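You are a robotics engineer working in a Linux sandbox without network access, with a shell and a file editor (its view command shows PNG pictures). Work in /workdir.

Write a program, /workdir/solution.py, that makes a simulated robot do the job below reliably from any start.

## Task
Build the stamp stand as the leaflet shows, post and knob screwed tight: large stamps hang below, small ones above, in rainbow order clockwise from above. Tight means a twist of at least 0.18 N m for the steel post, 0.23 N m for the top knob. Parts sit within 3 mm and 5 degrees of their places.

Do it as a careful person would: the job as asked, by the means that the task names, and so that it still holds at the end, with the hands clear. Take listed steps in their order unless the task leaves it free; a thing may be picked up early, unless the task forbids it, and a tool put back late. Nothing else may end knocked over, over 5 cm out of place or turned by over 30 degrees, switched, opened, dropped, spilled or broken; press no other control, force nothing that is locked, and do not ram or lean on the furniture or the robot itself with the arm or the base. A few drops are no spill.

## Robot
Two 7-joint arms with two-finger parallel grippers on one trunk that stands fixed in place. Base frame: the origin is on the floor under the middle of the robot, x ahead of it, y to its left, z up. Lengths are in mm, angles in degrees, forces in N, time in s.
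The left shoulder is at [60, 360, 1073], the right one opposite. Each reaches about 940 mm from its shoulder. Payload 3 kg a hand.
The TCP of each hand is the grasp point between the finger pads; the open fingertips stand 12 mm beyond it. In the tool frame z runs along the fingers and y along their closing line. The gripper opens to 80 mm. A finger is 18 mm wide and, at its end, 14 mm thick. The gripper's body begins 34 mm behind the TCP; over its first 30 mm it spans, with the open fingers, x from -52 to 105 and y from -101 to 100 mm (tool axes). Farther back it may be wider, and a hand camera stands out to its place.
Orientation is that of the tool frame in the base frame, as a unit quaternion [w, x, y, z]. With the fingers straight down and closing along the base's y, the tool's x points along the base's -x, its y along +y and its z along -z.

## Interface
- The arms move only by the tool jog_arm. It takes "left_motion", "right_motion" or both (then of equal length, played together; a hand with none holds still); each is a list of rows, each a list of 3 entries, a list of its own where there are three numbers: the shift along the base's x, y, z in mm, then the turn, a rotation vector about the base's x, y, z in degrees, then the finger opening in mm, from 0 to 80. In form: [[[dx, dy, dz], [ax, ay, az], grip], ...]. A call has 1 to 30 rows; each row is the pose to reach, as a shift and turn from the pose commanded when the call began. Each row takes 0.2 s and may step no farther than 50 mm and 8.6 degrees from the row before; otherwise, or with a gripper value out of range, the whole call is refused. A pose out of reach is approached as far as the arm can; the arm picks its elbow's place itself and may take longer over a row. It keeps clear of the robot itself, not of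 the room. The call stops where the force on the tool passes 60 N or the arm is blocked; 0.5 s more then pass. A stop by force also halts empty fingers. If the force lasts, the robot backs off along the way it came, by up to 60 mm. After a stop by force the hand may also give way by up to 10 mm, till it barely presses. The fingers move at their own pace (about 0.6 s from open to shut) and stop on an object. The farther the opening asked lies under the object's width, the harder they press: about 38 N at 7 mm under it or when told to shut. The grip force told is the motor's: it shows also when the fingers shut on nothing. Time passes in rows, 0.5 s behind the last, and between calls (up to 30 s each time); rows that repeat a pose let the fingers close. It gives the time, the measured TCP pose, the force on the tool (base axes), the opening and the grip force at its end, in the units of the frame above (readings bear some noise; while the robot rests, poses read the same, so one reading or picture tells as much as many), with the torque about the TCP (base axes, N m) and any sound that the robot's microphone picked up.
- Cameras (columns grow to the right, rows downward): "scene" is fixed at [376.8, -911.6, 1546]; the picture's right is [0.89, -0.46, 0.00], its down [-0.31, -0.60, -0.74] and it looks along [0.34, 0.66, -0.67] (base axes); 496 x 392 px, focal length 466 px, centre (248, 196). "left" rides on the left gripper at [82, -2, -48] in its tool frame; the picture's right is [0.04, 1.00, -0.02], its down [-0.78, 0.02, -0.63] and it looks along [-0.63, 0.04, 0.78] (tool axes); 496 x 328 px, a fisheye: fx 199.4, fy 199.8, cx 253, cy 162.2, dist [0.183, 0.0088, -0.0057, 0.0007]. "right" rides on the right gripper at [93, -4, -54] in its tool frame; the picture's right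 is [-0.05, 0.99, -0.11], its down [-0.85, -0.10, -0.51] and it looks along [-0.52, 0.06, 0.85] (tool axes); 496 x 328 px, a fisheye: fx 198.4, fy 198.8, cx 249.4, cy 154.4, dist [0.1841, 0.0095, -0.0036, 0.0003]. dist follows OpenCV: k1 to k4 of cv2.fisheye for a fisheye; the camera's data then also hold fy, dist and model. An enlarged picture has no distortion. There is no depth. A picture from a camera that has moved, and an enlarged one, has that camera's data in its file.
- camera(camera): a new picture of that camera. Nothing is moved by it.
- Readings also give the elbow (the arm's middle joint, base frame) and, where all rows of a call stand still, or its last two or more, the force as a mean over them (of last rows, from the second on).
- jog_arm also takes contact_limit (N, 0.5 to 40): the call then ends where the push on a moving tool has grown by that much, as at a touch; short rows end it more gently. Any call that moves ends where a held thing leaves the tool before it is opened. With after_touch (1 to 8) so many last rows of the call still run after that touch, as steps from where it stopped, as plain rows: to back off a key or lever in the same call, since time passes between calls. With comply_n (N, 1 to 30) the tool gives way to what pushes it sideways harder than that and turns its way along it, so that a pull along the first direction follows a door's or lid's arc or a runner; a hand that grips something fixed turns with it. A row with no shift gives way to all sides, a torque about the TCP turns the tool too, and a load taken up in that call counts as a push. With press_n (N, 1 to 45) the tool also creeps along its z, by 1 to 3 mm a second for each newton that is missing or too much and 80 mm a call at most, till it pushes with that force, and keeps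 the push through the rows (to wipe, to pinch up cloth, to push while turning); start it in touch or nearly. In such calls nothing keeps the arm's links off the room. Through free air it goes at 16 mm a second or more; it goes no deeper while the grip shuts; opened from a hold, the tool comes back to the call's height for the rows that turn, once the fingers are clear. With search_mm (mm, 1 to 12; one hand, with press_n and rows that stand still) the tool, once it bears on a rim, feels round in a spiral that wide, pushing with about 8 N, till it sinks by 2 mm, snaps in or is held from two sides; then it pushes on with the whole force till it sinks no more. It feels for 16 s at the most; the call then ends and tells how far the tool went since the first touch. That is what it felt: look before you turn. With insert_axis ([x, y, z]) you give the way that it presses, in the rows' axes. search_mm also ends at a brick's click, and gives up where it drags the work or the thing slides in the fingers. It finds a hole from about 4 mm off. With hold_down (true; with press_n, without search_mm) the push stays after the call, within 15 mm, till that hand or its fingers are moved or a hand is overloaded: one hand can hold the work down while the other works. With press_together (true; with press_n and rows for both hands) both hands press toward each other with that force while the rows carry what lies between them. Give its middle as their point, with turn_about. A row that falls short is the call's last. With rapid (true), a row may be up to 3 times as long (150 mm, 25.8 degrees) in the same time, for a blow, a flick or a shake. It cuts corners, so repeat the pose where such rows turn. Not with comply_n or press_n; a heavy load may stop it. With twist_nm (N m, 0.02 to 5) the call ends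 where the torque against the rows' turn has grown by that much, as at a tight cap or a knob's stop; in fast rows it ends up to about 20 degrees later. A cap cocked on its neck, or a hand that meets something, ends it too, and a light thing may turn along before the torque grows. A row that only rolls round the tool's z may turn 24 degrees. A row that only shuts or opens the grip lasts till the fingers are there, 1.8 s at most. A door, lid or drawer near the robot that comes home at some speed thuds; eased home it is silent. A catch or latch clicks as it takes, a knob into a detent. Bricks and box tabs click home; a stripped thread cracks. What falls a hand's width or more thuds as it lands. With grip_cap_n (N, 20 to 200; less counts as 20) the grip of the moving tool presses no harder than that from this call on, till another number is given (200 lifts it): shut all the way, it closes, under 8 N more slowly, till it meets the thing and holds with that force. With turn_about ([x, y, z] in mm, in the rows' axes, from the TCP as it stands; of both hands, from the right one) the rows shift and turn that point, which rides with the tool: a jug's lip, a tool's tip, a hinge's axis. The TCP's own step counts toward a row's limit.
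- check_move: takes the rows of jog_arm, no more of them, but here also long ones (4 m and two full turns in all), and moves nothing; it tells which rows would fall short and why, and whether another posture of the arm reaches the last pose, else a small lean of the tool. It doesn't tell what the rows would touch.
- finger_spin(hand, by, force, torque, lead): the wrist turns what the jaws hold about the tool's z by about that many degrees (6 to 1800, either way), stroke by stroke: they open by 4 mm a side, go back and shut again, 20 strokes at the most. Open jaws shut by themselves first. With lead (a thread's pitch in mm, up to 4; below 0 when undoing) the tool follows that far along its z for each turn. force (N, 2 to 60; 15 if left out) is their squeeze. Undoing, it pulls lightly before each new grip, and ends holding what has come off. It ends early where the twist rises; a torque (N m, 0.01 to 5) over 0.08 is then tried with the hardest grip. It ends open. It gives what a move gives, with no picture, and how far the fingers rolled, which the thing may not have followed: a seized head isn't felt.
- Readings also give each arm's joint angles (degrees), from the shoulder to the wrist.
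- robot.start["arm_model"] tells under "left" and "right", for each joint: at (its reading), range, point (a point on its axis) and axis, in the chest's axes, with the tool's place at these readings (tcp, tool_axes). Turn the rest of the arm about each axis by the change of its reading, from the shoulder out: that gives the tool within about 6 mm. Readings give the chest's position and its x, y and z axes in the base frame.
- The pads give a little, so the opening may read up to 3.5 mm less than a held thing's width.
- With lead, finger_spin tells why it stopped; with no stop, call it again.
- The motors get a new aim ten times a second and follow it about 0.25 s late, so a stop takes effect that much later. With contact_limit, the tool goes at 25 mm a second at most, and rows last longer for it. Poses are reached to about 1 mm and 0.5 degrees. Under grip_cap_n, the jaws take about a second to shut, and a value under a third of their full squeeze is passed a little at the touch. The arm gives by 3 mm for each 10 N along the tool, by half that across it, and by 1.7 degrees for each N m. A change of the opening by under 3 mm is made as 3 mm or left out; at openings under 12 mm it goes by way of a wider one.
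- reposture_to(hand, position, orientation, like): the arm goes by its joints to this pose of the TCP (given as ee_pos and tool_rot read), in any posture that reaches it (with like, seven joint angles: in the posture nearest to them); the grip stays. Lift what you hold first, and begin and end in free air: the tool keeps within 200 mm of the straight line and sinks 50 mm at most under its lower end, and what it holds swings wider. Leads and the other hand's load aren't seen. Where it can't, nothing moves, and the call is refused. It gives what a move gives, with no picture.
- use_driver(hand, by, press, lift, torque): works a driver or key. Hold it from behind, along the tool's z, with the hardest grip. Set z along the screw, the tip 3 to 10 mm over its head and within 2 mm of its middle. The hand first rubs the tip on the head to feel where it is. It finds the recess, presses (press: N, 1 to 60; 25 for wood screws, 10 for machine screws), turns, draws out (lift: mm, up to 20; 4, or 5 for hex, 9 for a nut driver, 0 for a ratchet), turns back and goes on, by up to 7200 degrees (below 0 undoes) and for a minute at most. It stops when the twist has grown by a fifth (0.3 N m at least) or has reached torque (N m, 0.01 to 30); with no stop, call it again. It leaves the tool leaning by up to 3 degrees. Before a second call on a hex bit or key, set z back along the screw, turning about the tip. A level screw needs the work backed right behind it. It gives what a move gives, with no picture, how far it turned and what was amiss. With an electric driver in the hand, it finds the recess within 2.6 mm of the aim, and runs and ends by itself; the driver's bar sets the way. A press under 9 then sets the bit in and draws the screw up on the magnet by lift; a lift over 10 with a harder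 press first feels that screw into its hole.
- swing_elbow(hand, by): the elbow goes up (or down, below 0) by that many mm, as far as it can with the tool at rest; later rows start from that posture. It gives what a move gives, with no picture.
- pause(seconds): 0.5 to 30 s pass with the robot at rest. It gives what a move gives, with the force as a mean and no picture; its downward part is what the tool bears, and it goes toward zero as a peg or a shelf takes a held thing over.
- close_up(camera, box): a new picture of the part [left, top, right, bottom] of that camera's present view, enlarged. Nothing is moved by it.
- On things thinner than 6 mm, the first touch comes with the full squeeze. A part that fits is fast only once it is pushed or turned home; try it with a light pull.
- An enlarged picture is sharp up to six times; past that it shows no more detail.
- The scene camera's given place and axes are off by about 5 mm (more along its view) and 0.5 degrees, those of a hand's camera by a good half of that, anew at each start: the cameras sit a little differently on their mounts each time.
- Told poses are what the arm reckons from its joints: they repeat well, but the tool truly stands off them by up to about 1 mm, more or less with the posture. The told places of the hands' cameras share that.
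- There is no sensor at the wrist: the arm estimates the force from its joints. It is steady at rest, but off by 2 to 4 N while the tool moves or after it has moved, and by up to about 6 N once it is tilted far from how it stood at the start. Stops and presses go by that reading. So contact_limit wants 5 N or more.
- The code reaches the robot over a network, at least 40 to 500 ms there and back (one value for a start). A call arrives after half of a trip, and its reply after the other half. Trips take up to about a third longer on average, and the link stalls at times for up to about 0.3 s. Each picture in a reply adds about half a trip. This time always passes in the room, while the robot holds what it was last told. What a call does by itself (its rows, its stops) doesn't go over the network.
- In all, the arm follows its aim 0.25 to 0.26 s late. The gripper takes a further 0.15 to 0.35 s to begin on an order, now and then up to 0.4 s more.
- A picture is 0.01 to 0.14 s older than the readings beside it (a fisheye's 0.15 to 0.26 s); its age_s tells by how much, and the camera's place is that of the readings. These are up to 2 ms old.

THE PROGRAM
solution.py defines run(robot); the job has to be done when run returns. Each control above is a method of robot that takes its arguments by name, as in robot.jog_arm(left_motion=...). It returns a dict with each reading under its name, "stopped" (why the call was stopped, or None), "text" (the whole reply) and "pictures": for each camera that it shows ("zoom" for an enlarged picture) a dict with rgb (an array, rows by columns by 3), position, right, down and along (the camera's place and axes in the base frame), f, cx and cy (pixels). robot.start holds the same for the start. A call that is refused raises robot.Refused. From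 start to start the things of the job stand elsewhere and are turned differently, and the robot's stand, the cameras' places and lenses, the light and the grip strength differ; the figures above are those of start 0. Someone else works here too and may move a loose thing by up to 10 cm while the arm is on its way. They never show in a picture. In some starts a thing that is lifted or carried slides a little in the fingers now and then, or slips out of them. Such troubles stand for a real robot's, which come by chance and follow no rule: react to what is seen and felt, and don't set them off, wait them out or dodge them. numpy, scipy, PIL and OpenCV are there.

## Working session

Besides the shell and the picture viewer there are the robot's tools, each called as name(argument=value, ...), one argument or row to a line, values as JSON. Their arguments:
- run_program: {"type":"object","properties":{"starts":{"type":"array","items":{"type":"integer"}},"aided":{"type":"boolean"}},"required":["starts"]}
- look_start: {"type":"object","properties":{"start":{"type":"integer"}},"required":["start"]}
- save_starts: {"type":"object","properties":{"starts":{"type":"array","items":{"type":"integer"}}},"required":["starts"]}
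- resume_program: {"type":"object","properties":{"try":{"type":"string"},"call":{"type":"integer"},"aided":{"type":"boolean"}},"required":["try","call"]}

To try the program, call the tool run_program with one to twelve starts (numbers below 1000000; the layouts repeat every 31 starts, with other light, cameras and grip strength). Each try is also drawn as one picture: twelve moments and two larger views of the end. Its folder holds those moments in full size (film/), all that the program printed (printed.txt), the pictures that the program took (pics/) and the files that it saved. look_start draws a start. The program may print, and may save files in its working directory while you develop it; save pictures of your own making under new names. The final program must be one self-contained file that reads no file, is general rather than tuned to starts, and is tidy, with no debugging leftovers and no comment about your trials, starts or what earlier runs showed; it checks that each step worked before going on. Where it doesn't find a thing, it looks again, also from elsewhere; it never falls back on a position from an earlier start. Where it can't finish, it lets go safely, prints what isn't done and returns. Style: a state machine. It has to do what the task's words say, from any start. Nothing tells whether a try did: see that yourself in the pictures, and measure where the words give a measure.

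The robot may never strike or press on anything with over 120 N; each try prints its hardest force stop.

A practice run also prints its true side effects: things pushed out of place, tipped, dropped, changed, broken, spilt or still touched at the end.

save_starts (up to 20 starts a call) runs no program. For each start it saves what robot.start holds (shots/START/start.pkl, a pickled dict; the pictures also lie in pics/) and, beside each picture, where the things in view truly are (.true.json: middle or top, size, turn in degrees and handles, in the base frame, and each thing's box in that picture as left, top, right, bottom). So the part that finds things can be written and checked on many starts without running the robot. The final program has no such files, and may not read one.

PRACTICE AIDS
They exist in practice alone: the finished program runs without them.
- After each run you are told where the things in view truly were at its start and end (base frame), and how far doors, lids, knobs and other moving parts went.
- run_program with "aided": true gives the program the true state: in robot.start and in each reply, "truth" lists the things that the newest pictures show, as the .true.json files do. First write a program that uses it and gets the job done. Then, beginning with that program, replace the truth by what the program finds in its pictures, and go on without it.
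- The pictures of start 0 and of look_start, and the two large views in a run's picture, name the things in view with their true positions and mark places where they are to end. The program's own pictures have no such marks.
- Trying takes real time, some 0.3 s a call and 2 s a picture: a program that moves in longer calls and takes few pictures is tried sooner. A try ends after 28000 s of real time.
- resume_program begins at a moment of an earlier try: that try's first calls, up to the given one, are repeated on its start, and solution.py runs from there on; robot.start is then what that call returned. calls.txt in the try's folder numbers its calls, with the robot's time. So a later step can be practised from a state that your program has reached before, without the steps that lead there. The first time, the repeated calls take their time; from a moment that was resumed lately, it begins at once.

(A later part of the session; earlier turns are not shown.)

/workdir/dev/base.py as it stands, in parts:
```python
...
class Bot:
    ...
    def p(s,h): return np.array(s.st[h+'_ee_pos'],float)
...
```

run_program(
  starts=[0,1,6,7,8,10,11,14],
  aided=true,
)

```text
start 0: the program ran to its end; ended at 76 s after 42 calls; force stops 0; side effects: none; picture: runs/009_start0/film.png
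truly, at the start (base frame, mm): stamp stand foot middle [663.0, -42.0, 806.0], turned -103.0 degrees; large slotted disc middle [552.0, 104.0, 761.0], turned -56.0 degrees; large red stamp middle [522.0, -48.0, 787.0], turned -106.0 degrees; large orange stamp middle [764.0, -322.0, 787.0], turned -53.0 degrees; large yellow stamp middle [678.0, -327.0, 787.0], turned 82.0 degrees; large green stamp middle [587.0, -311.0, 787.0], turned 92.0 degrees; large blue stamp middle [911.0, -284.0, 787.0], turned -138.0 degrees; large purple stamp middle [689.0, -191.0, 787.0], turned 121.0 degrees; small slotted disc middle [772.0, -549.0, 761.0], turned 142.0 degrees; small red stamp middle [721.0, -406.0, 787.0], turned 118.0 degrees; small orange stamp middle [696.0, -245.0, 787.0], turned 12.0 degrees; small yellow stamp middle [577.0, -195.0, 787.0], turned -62.0 degrees; small green stamp middle [633.0, -233.0, 787.0], turned -23.0 degrees; small blue stamp middle [598.0, -447.0, 787.0], turned 61.0 degrees; small purple stamp middle [677.0, -435.0, 787.0], turned -94.0 degrees; steel post middle [682.0, 143.0, 817.0], turned 39.0 degrees
truly, at the end (base frame, mm): stamp stand foot middle [663.0, -42.0, 806.0], turned -103.0 degrees; large slotted disc middle [552.0, 104.0, 761.0], turned -56.0 degrees; large red stamp middle [522.0, -48.0, 787.0], turned -106.0 degrees; large orange stamp middle [764.0, -322.0, 787.0], turned -53.0 degrees; large yellow stamp middle [678.0, -327.0, 787.0], turned 82.0 degrees; large green stamp middle [587.0, -311.0, 787.0], turned 92.0 degrees; large blue stamp middle [911.0, -284.0, 787.0], turned -138.0 degrees; large purple stamp middle [689.0, -191.0, 787.0], turned 121.0 degrees; small slotted disc middle [772.0, -549.0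, 761.0], turned 142.0 degrees; small red stamp middle [721.0, -406.0, 787.0], turned 118.0 degrees; small orange stamp middle [696.0, -245.0, 787.0], turned 12.0 degrees; small yellow stamp middle [577.0, -195.0, 787.0], turned -62.0 degrees; small green stamp middle [633.0, -233.0, 787.0], turned -23.0 degrees; small blue stamp middle [598.0, -447.0, 787.0], turned 61.0 degrees; small purple stamp middle [677.0, -435.0, 787.0], turned -94.0 degrees; steel post middle [682.0, 143.0, 817.0], turned 39.0 degrees

start 1: the program ran to its end; ended at 59 s after 42 calls; force stops 0; side effects: none; picture: runs/009_start1/film.png
truly, at the start (base frame, mm): stamp stand foot middle [610.0, -168.0, 798.0], turned -122.0 degrees; large slotted disc middle [517.0, 55.0, 749.0], turned -77.0 degrees; large red stamp middle [480.0, -417.0, 778.0], turned 72.0 degrees; large orange stamp middle [771.0, -421.0, 778.0], turned -112.0 degrees; large yellow stamp middle [467.0, -234.0, 778.0], turned 45.0 degrees; large green stamp middle [787.0, -512.0, 778.0], turned 14.0 degrees; large blue stamp middle [669.0, -384.0, 778.0], turned -89.0 degrees; large purple stamp middle [602.0, -305.0, 778.0], turned -128.0 degrees; small slotted disc middle [535.0, -589.0, 749.0], turned -159.0 degrees; small red stamp middle [707.0, -571.0, 778.0], turned 144.0 degrees; small orange stamp middle [436.0, -68.0, 778.0], turned -120.0 degrees; small yellow stamp middle [618.0, -443.0, 778.0], turned 119.0 degrees; small green stamp middle [601.0, -389.0, 778.0], turned -156.0 degrees; small blue stamp middle [442.0, -350.0, 778.0], turned 109.0 degrees; small purple stamp middle [512.0, -299.0, 778.0], turned -160.0 degrees; steel post middle [658.0, 59.0, 810.0], turned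 -132.0 degrees
truly, at the end (base frame, mm): stamp stand foot middle [610.0, -168.0, 798.0], turned -122.0 degrees; large slotted disc middle [517.0, 55.0, 749.0], turned -77.0 degrees; large red stamp middle [480.0, -417.0, 778.0], turned 72.0 degrees; large orange stamp middle [771.0, -421.0, 778.0], turned -112.0 degrees; large yellow stamp middle [467.0, -234.0, 778.0], turned 45.0 degrees; large green stamp middle [787.0, -512.0, 778.0], turned 14.0 degrees; large blue stamp middle [669.0, -384.0, 778.0], turned -89.0 degrees; large purple stamp middle [602.0, -305.0, 778.0], turned -128.0 degrees; small slotted disc middle [535.0, -589.0, 749.0], turned -159.0 degrees; small red stamp middle [707.0, -571.0, 778.0], turned 144.0 degrees; small orange stamp middle [436.0, -68.0, 778.0], turned -120.0 degrees; small yellow stamp middle [618.0, -443.0, 778.0], turned 119.0 degrees; small green stamp middle [601.0, -389.0, 778.0], turned -156.0 degrees; small blue stamp middle [442.0, -350.0, 778.0], turned 109.0 degrees; small purple stamp middle [512.0, -299.0, 778.0], turned -160.0 degrees; steel post middle [658.0, 59.0, 810.0], turned -132.0 degrees

start 6: the program ran to its end; ended at 64 s after 42 calls; force stops 0; side effects: none; picture: runs/009_start6/film.png
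truly, at the start (base frame, mm): stamp stand foot middle [710.0, -58.0, 804.0], turned -93.0 degrees; large slotted disc middle [597.0, 144.0, 757.0], turned -89.0 degrees; large red stamp middle [761.0, -241.0, 785.0], turned -68.0 degrees; large orange stamp middle [938.0, -293.0, 785.0], turned -135.0 degrees; large yellow stamp middle [693.0, -217.0, 785.0], turned -59.0 degrees; large green stamp middle [706.0, -274.0, 785.0], turned 173.0 degrees; large blue stamp middle [824.0, -243.0, 785.0], turned -82.0 degrees; large purple stamp middle [683.0, -376.0, 785.0], turned 130.0 degrees; small slotted disc middle [707.0, -531.0, 757.0], turned 35.0 degrees; small red stamp middle [873.0, -330.0, 785.0], turned -101.0 degrees; small orange stamp middle [609.0, -22.0, 785.0], turned -159.0 degrees; small yellow stamp middle [774.0, -361.0, 785.0], turned 64.0 degrees; small green stamp middle [734.0, 92.0, 785.0], turned 51.0 degrees; small blue stamp middle [582.0, -212.0, 785.0], turned 115.0 degrees; small purple stamp middle [580.0, -101.0, 785.0], turned 39.0 degrees; steel post middle [736.0, 208.0, 816.0], turned 91.0 degrees
truly, at the end (base frame, mm): stamp stand foot middle [710.0, -58.0, 804.0], turned -93.0 degrees; large slotted disc middle [597.0, 144.0, 757.0], turned -89.0 degrees; large red stamp middle [761.0, -241.0, 785.0], turned -68.0 degrees; large orange stamp middle [938.0, -293.0, 785.0], turned -135.0 degrees; large yellow stamp middle [693.0, -217.0, 785.0], turned -59.0 degrees; large green stamp middle [706.0, -274.0, 785.0], turned 173.0 degrees; large blue stamp middle [824.0, -243.0, 785.0], turned -82.0 degrees; large purple stamp middle [683.0, -376.0, 785.0], turned 130.0 degrees; small slotted disc middle [707.0, -531.0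, 757.0], turned 35.0 degrees; small red stamp middle [873.0, -330.0, 785.0], turned -101.0 degrees; small orange stamp middle [609.0, -22.0, 785.0], turned -159.0 degrees; small yellow stamp middle [774.0, -361.0, 785.0], turned 64.0 degrees; small green stamp middle [734.0, 92.0, 785.0], turned 51.0 degrees; small blue stamp middle [582.0, -212.0, 785.0], turned 115.0 degrees; small purple stamp middle [580.0, -101.0, 785.0], turned 39.0 degrees; steel post middle [736.0, 208.0, 816.0], turned 91.0 degrees

start 7: the program ran to its end; ended at 58 s after 42 calls; force stops 0; side effects: none; picture: runs/009_start7/film.png
truly, at the start (base frame, mm): stamp stand foot middle [678.0, -68.0, 811.0], turned -56.0 degrees; large slotted disc middle [519.0, 126.0, 766.0], turned -54.0 degrees; large red stamp middle [504.0, -208.0, 793.0], turned 7.0 degrees; large orange stamp middle [932.0, -243.0, 793.0], turned -122.0 degrees; large yellow stamp middle [684.0, -188.0, 793.0], turned -58.0 degrees; large green stamp middle [579.0, -341.0, 793.0], turned -55.0 degrees; large blue stamp middle [647.0, -325.0, 793.0], turned -138.0 degrees; large purple stamp middle [785.0, -251.0, 793.0], turned -81.0 degrees; small slotted disc middle [701.0, -445.0, 766.0], turned 22.0 degrees; small red stamp middle [755.0, -180.0, 793.0], turned 154.0 degrees; small orange stamp middle [537.0, -2.0, 793.0], turned -60.0 degrees; small yellow stamp middle [620.0, -248.0, 793.0], turned -107.0 degrees; small green stamp middle [747.0, -305.0, 793.0], turned -110.0 degrees; small blue stamp middle [551.0, -177.0, 793.0], turned -128.0 degrees; small purple stamp middle [593.0, -204.0, 793.0], turned -70.0 degrees; steel post middle [661.0, 190.0, 822.0], turned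 136.0 degrees
truly, at the end (base frame, mm): stamp stand foot middle [678.0, -68.0, 811.0], turned -56.0 degrees; large slotted disc middle [519.0, 126.0, 766.0], turned -54.0 degrees; large red stamp middle [504.0, -208.0, 793.0], turned 7.0 degrees; large orange stamp middle [932.0, -243.0, 793.0], turned -122.0 degrees; large yellow stamp middle [684.0, -188.0, 793.0], turned -58.0 degrees; large green stamp middle [579.0, -341.0, 793.0], turned -55.0 degrees; large blue stamp middle [647.0, -325.0, 793.0], turned -138.0 degrees; large purple stamp middle [785.0, -251.0, 793.0], turned -81.0 degrees; small slotted disc middle [701.0, -445.0, 766.0], turned 22.0 degrees; small red stamp middle [755.0, -180.0, 793.0], turned 154.0 degrees; small orange stamp middle [537.0, -2.0, 793.0], turned -60.0 degrees; small yellow stamp middle [620.0, -248.0, 793.0], turned -107.0 degrees; small green stamp middle [747.0, -305.0, 793.0], turned -110.0 degrees; small blue stamp middle [551.0, -177.0, 793.0], turned -128.0 degrees; small purple stamp middle [593.0, -204.0, 793.0], turned -70.0 degrees; steel post middle [661.0, 190.0, 822.0], turned 136.0 degrees

start 8: the program ran to its end; ended at 62 s after 42 calls; force stops 0; side effects: none; picture: runs/009_start8/film.png
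truly, at the start (base frame, mm): stamp stand foot middle [724.0, -109.0, 805.0], turned -63.0 degrees; large slotted disc middle [613.0, 92.0, 756.0], turned -79.0 degrees; large red stamp middle [633.0, -290.0, 785.0], turned -43.0 degrees; large orange stamp middle [940.0, -386.0, 785.0], turned 105.0 degrees; large yellow stamp middle [584.0, -145.0, 785.0], turned 50.0 degrees; large green stamp middle [610.0, -235.0, 785.0], turned 8.0 degrees; large blue stamp middle [771.0, -355.0, 785.0], turned 167.0 degrees; large purple stamp middle [729.0, -258.0, 785.0], turned -104.0 degrees; small slotted disc middle [925.0, -539.0, 756.0], turned 154.0 degrees; small red stamp middle [655.0, -492.0, 785.0], turned 78.0 degrees; small orange stamp middle [813.0, -289.0, 785.0], turned -67.0 degrees; small yellow stamp middle [825.0, -244.0, 785.0], turned 50.0 degrees; small green stamp middle [595.0, -376.0, 785.0], turned 3.0 degrees; small blue stamp middle [613.0, -436.0, 785.0], turned -69.0 degrees; small purple stamp middle [766.0, -445.0, 785.0], turned -13.0 degrees; steel post middle [738.0, 184.0, 817.0], turned 41.0 degrees
truly, at the end (base frame, mm): stamp stand foot middle [724.0, -109.0, 805.0], turned -63.0 degrees; large slotted disc middle [613.0, 92.0, 756.0], turned -79.0 degrees; large red stamp middle [633.0, -290.0, 785.0], turned -43.0 degrees; large orange stamp middle [940.0, -386.0, 785.0], turned 105.0 degrees; large yellow stamp middle [584.0, -145.0, 785.0], turned 50.0 degrees; large green stamp middle [610.0, -235.0, 785.0], turned 8.0 degrees; large blue stamp middle [771.0, -355.0, 785.0], turned 167.0 degrees; large purple stamp middle [729.0, -258.0, 785.0], turned -104.0 degrees; small slotted disc middle [925.0, -539.0, 756.0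], turned 154.0 degrees; small red stamp middle [655.0, -492.0, 785.0], turned 78.0 degrees; small orange stamp middle [813.0, -289.0, 785.0], turned -67.0 degrees; small yellow stamp middle [825.0, -244.0, 785.0], turned 50.0 degrees; small green stamp middle [595.0, -376.0, 785.0], turned 3.0 degrees; small blue stamp middle [613.0, -436.0, 785.0], turned -69.0 degrees; small purple stamp middle [766.0, -445.0, 785.0], turned -13.0 degrees; steel post middle [738.0, 184.0, 817.0], turned 41.0 degrees

start 10: the program ran to its end; ended at 70 s after 42 calls; force stops 0; side effects: none; picture: runs/009_start10/film.png
truly, at the start (base frame, mm): stamp stand foot middle [794.0, 122.0, 799.0], turned -79.0 degrees; large slotted disc middle [678.0, 359.0, 753.0], turned -94.0 degrees; large red stamp middle [711.0, -38.0, 781.0], turned 63.0 degrees; large orange stamp middle [944.0, -219.0, 781.0], turned 151.0 degrees; large yellow stamp middle [630.0, -233.0, 781.0], turned 31.0 degrees; large green stamp middle [693.0, 71.0, 781.0], turned 168.0 degrees; large blue stamp middle [805.0, -89.0, 781.0], turned -16.0 degrees; large purple stamp middle [817.0, 1.0, 781.0], turned -101.0 degrees; small slotted disc middle [753.0, -280.0, 753.0], turned -169.0 degrees; small red stamp middle [853.0, -290.0, 781.0], turned -161.0 degrees; small orange stamp middle [747.0, -146.0, 781.0], turned 80.0 degrees; small yellow stamp middle [619.0, -24.0, 781.0], turned 52.0 degrees; small green stamp middle [610.0, 209.0, 781.0], turned -122.0 degrees; small blue stamp middle [614.0, 68.0, 781.0], turned 172.0 degrees; small purple stamp middle [824.0, -148.0, 781.0], turned -128.0 degrees; steel post middle [817.0, 349.0, 811.0], turned 115.0 degrees
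truly, at the end (base frame, mm): stamp stand foot middle [794.0, 122.0, 799.0], turned -79.0 degrees; large slotted disc middle [678.0, 359.0, 753.0], turned -94.0 degrees; large red stamp middle [711.0, -38.0, 781.0], turned 63.0 degrees; large orange stamp middle [944.0, -219.0, 781.0], turned 151.0 degrees; large yellow stamp middle [630.0, -233.0, 781.0], turned 31.0 degrees; large green stamp middle [693.0, 71.0, 781.0], turned 168.0 degrees; large blue stamp middle [805.0, -89.0, 781.0], turned -16.0 degrees; large purple stamp middle [817.0, 1.0, 781.0], turned -101.0 degrees; small slotted disc middle [753.0, -280.0, 753.0], turned -169.0 degrees; small red stamp middle [853.0, -290.0, 781.0], turned -161.0 degrees; small orange stamp middle [747.0, -146.0, 781.0], turned 80.0 degrees; small yellow stamp middle [619.0, -24.0, 781.0], turned 52.0 degrees; small green stamp middle [610.0, 209.0, 781.0], turned -122.0 degrees; small blue stamp middle [614.0, 68.0, 781.0], turned 172.0 degrees; small purple stamp middle [824.0, -148.0, 781.0], turned -128.0 degrees; steel post middle [817.0, 349.0, 811.0], turned 115.0 degrees

start 11: the program ran to its end; ended at 70 s after 42 calls; force stops 0; side effects: none; picture: runs/009_start11/film.png
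truly, at the start (base frame, mm): stamp stand foot middle [722.0, -105.0, 814.0], turned -85.0 degrees; large slotted disc middle [607.0, 98.0, 767.0], turned -29.0 degrees; large red stamp middle [748.0, -450.0, 795.0], turned 110.0 degrees; large orange stamp middle [638.0, -233.0, 795.0], turned -158.0 degrees; large yellow stamp middle [778.0, -255.0, 795.0], turned 10.0 degrees; large green stamp middle [887.0, -382.0, 795.0], turned -112.0 degrees; large blue stamp middle [786.0, -341.0, 795.0], turned 125.0 degrees; large purple stamp middle [626.0, -338.0, 795.0], turned 124.0 degrees; small slotted disc middle [831.0, -556.0, 767.0], turned -14.0 degrees; small red stamp middle [843.0, -197.0, 795.0], turned 116.0 degrees; small orange stamp middle [692.0, -293.0, 795.0], turned 142.0 degrees; small yellow stamp middle [734.0, -368.0, 795.0], turned -6.0 degrees; small green stamp middle [951.0, -400.0, 795.0], turned 125.0 degrees; small blue stamp middle [854.0, -235.0, 795.0], turned 14.0 degrees; small purple stamp middle [599.0, -103.0, 795.0], turned 169.0 degrees; steel post middle [760.0, 188.0, 826.0], turned -169.0 degrees
truly, at the end (base frame, mm): stamp stand foot middle [722.0, -105.0, 814.0], turned -85.0 degrees; large slotted disc middle [607.0, 98.0, 767.0], turned -29.0 degrees; large red stamp middle [748.0, -450.0, 795.0], turned 110.0 degrees; large orange stamp middle [638.0, -233.0, 795.0], turned -158.0 degrees; large yellow stamp middle [778.0, -255.0, 795.0], turned 10.0 degrees; large green stamp middle [887.0, -382.0, 795.0], turned -112.0 degrees; large blue stamp middle [786.0, -341.0, 795.0], turned 125.0 degrees; large purple stamp middle [626.0, -338.0, 795.0], turned 124.0 degrees; small slotted disc middle [831.0,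 -556.0, 767.0], turned -14.0 degrees; small red stamp middle [843.0, -197.0, 795.0], turned 116.0 degrees; small orange stamp middle [692.0, -293.0, 795.0], turned 142.0 degrees; small yellow stamp middle [734.0, -368.0, 795.0], turned -6.0 degrees; small green stamp middle [951.0, -400.0, 795.0], turned 125.0 degrees; small blue stamp middle [854.0, -235.0, 795.0], turned 14.0 degrees; small purple stamp middle [599.0, -103.0, 795.0], turned 169.0 degrees; steel post middle [760.0, 188.0, 826.0], turned -169.0 degrees

start 14: the program ran to its end; ended at 67 s after 42 calls; force stops 0; side effects: none; picture: runs/009_start14/film.png
truly, at the start (base frame, mm): stamp stand foot middle [635.0, -51.0, 803.0], turned -67.0 degrees; large slotted disc middle [469.0, 134.0, 758.0], turned 179.0 degrees; large red stamp middle [542.0, -259.0, 785.0], turned -81.0 degrees; large orange stamp middle [848.0, -292.0, 785.0], turned 2.0 degrees; large yellow stamp middle [674.0, -191.0, 785.0], turned -176.0 degrees; large green stamp middle [562.0, -317.0, 785.0], turned -90.0 degrees; large blue stamp middle [466.0, -150.0, 785.0], turned -63.0 degrees; large purple stamp middle [689.0, -321.0, 785.0], turned -122.0 degrees; small slotted disc middle [694.0, -480.0, 758.0], turned -66.0 degrees; small red stamp middle [743.0, -272.0, 785.0], turned -85.0 degrees; small orange stamp middle [594.0, -488.0, 785.0], turned 104.0 degrees; small yellow stamp middle [617.0, -349.0, 785.0], turned 103.0 degrees; small green stamp middle [932.0, -327.0, 785.0], turned 110.0 degrees; small blue stamp middle [518.0, -378.0, 785.0], turned -130.0 degrees; small purple stamp middle [535.0, -195.0, 785.0], turned 26.0 degrees; steel post middle [591.0, 168.0, 815.0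], turned -6.0 degrees
truly, at the end (base frame, mm): stamp stand foot middle [635.0, -51.0, 803.0], turned -67.0 degrees; large slotted disc middle [469.0, 134.0, 758.0], turned 179.0 degrees; large red stamp middle [542.0, -259.0, 785.0], turned -81.0 degrees; large orange stamp middle [848.0, -292.0, 785.0], turned 2.0 degrees; large yellow stamp middle [674.0, -191.0, 785.0], turned -176.0 degrees; large green stamp middle [562.0, -317.0, 785.0], turned -90.0 degrees; large blue stamp middle [466.0, -150.0, 785.0], turned -63.0 degrees; large purple stamp middle [689.0, -321.0, 785.0], turned -122.0 degrees; small slotted disc middle [694.0, -480.0, 758.0], turned -66.0 degrees; small red stamp middle [743.0, -272.0, 785.0], turned -85.0 degrees; small orange stamp middle [594.0, -488.0, 785.0], turned 104.0 degrees; small yellow stamp middle [617.0, -349.0, 785.0], turned 103.0 degrees; small green stamp middle [932.0, -327.0, 785.0], turned 110.0 degrees; small blue stamp middle [518.0, -378.0, 785.0], turned -130.0 degrees; small purple stamp middle [535.0, -195.0, 785.0], turned 26.0 degrees; steel post middle [591.0, 168.0, 815.0], turned -6.0 degrees
```

```bash
cd /workdir; grep -h '^>>\|out of reach\|stopped' runs/009*/log.txt | cut -c1-400 | head; python3 - <<'E'
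import pickle,glob,numpy as np
from PIL import Image
P=pickle.load(open('runs/009_start7/pics.pkl','rb'))
print([(k,round(p['f'])) for k,p in P.items()])
ks=['s0','s1','s2','s3','far_sd','far_po','cal_right0','cal_right3','st0','cal_left1','po','fo']
Image.fromarray(np.vstack([np.hstack([P[k]['rgb'][::-1,::-1] for k in ks[i:i+4]]) for i in (0,4,8)])).save('/tmp/m.png')
print(P['fo']['truth'].keys())
E
```

```text
[('s0', 275), ('s2', 259), ('far_sd', 1152), ('far_f_left', 1025), ('far_ld', 777), ('far_po', 1121), ('s1', 275), ('s3', 259), ('far_f_right', 882), ('cal_right0', 400), ('cal_right1', 394), ('cal_right2', 401), ('cal_right3', 432), ('st0', 455), ('st1', 454), ('cal_left0', 409), ('cal_left1', 404), ('cal_left2', 408), ('cal_left3', 436), ('po', 665), ('fo', 520)]
dict_keys(['stamp stand foot', 'large slotted disc', 'large red stamp', 'large orange stamp', 'large yellow stamp', 'large green stamp', 'large blue stamp', 'large purple stamp', 'small slotted disc', 'small red stamp', 'small orange stamp', 'small yellow stamp', 'small green stamp', 'small blue stamp', 'small purple stamp', 'steel post'])
```

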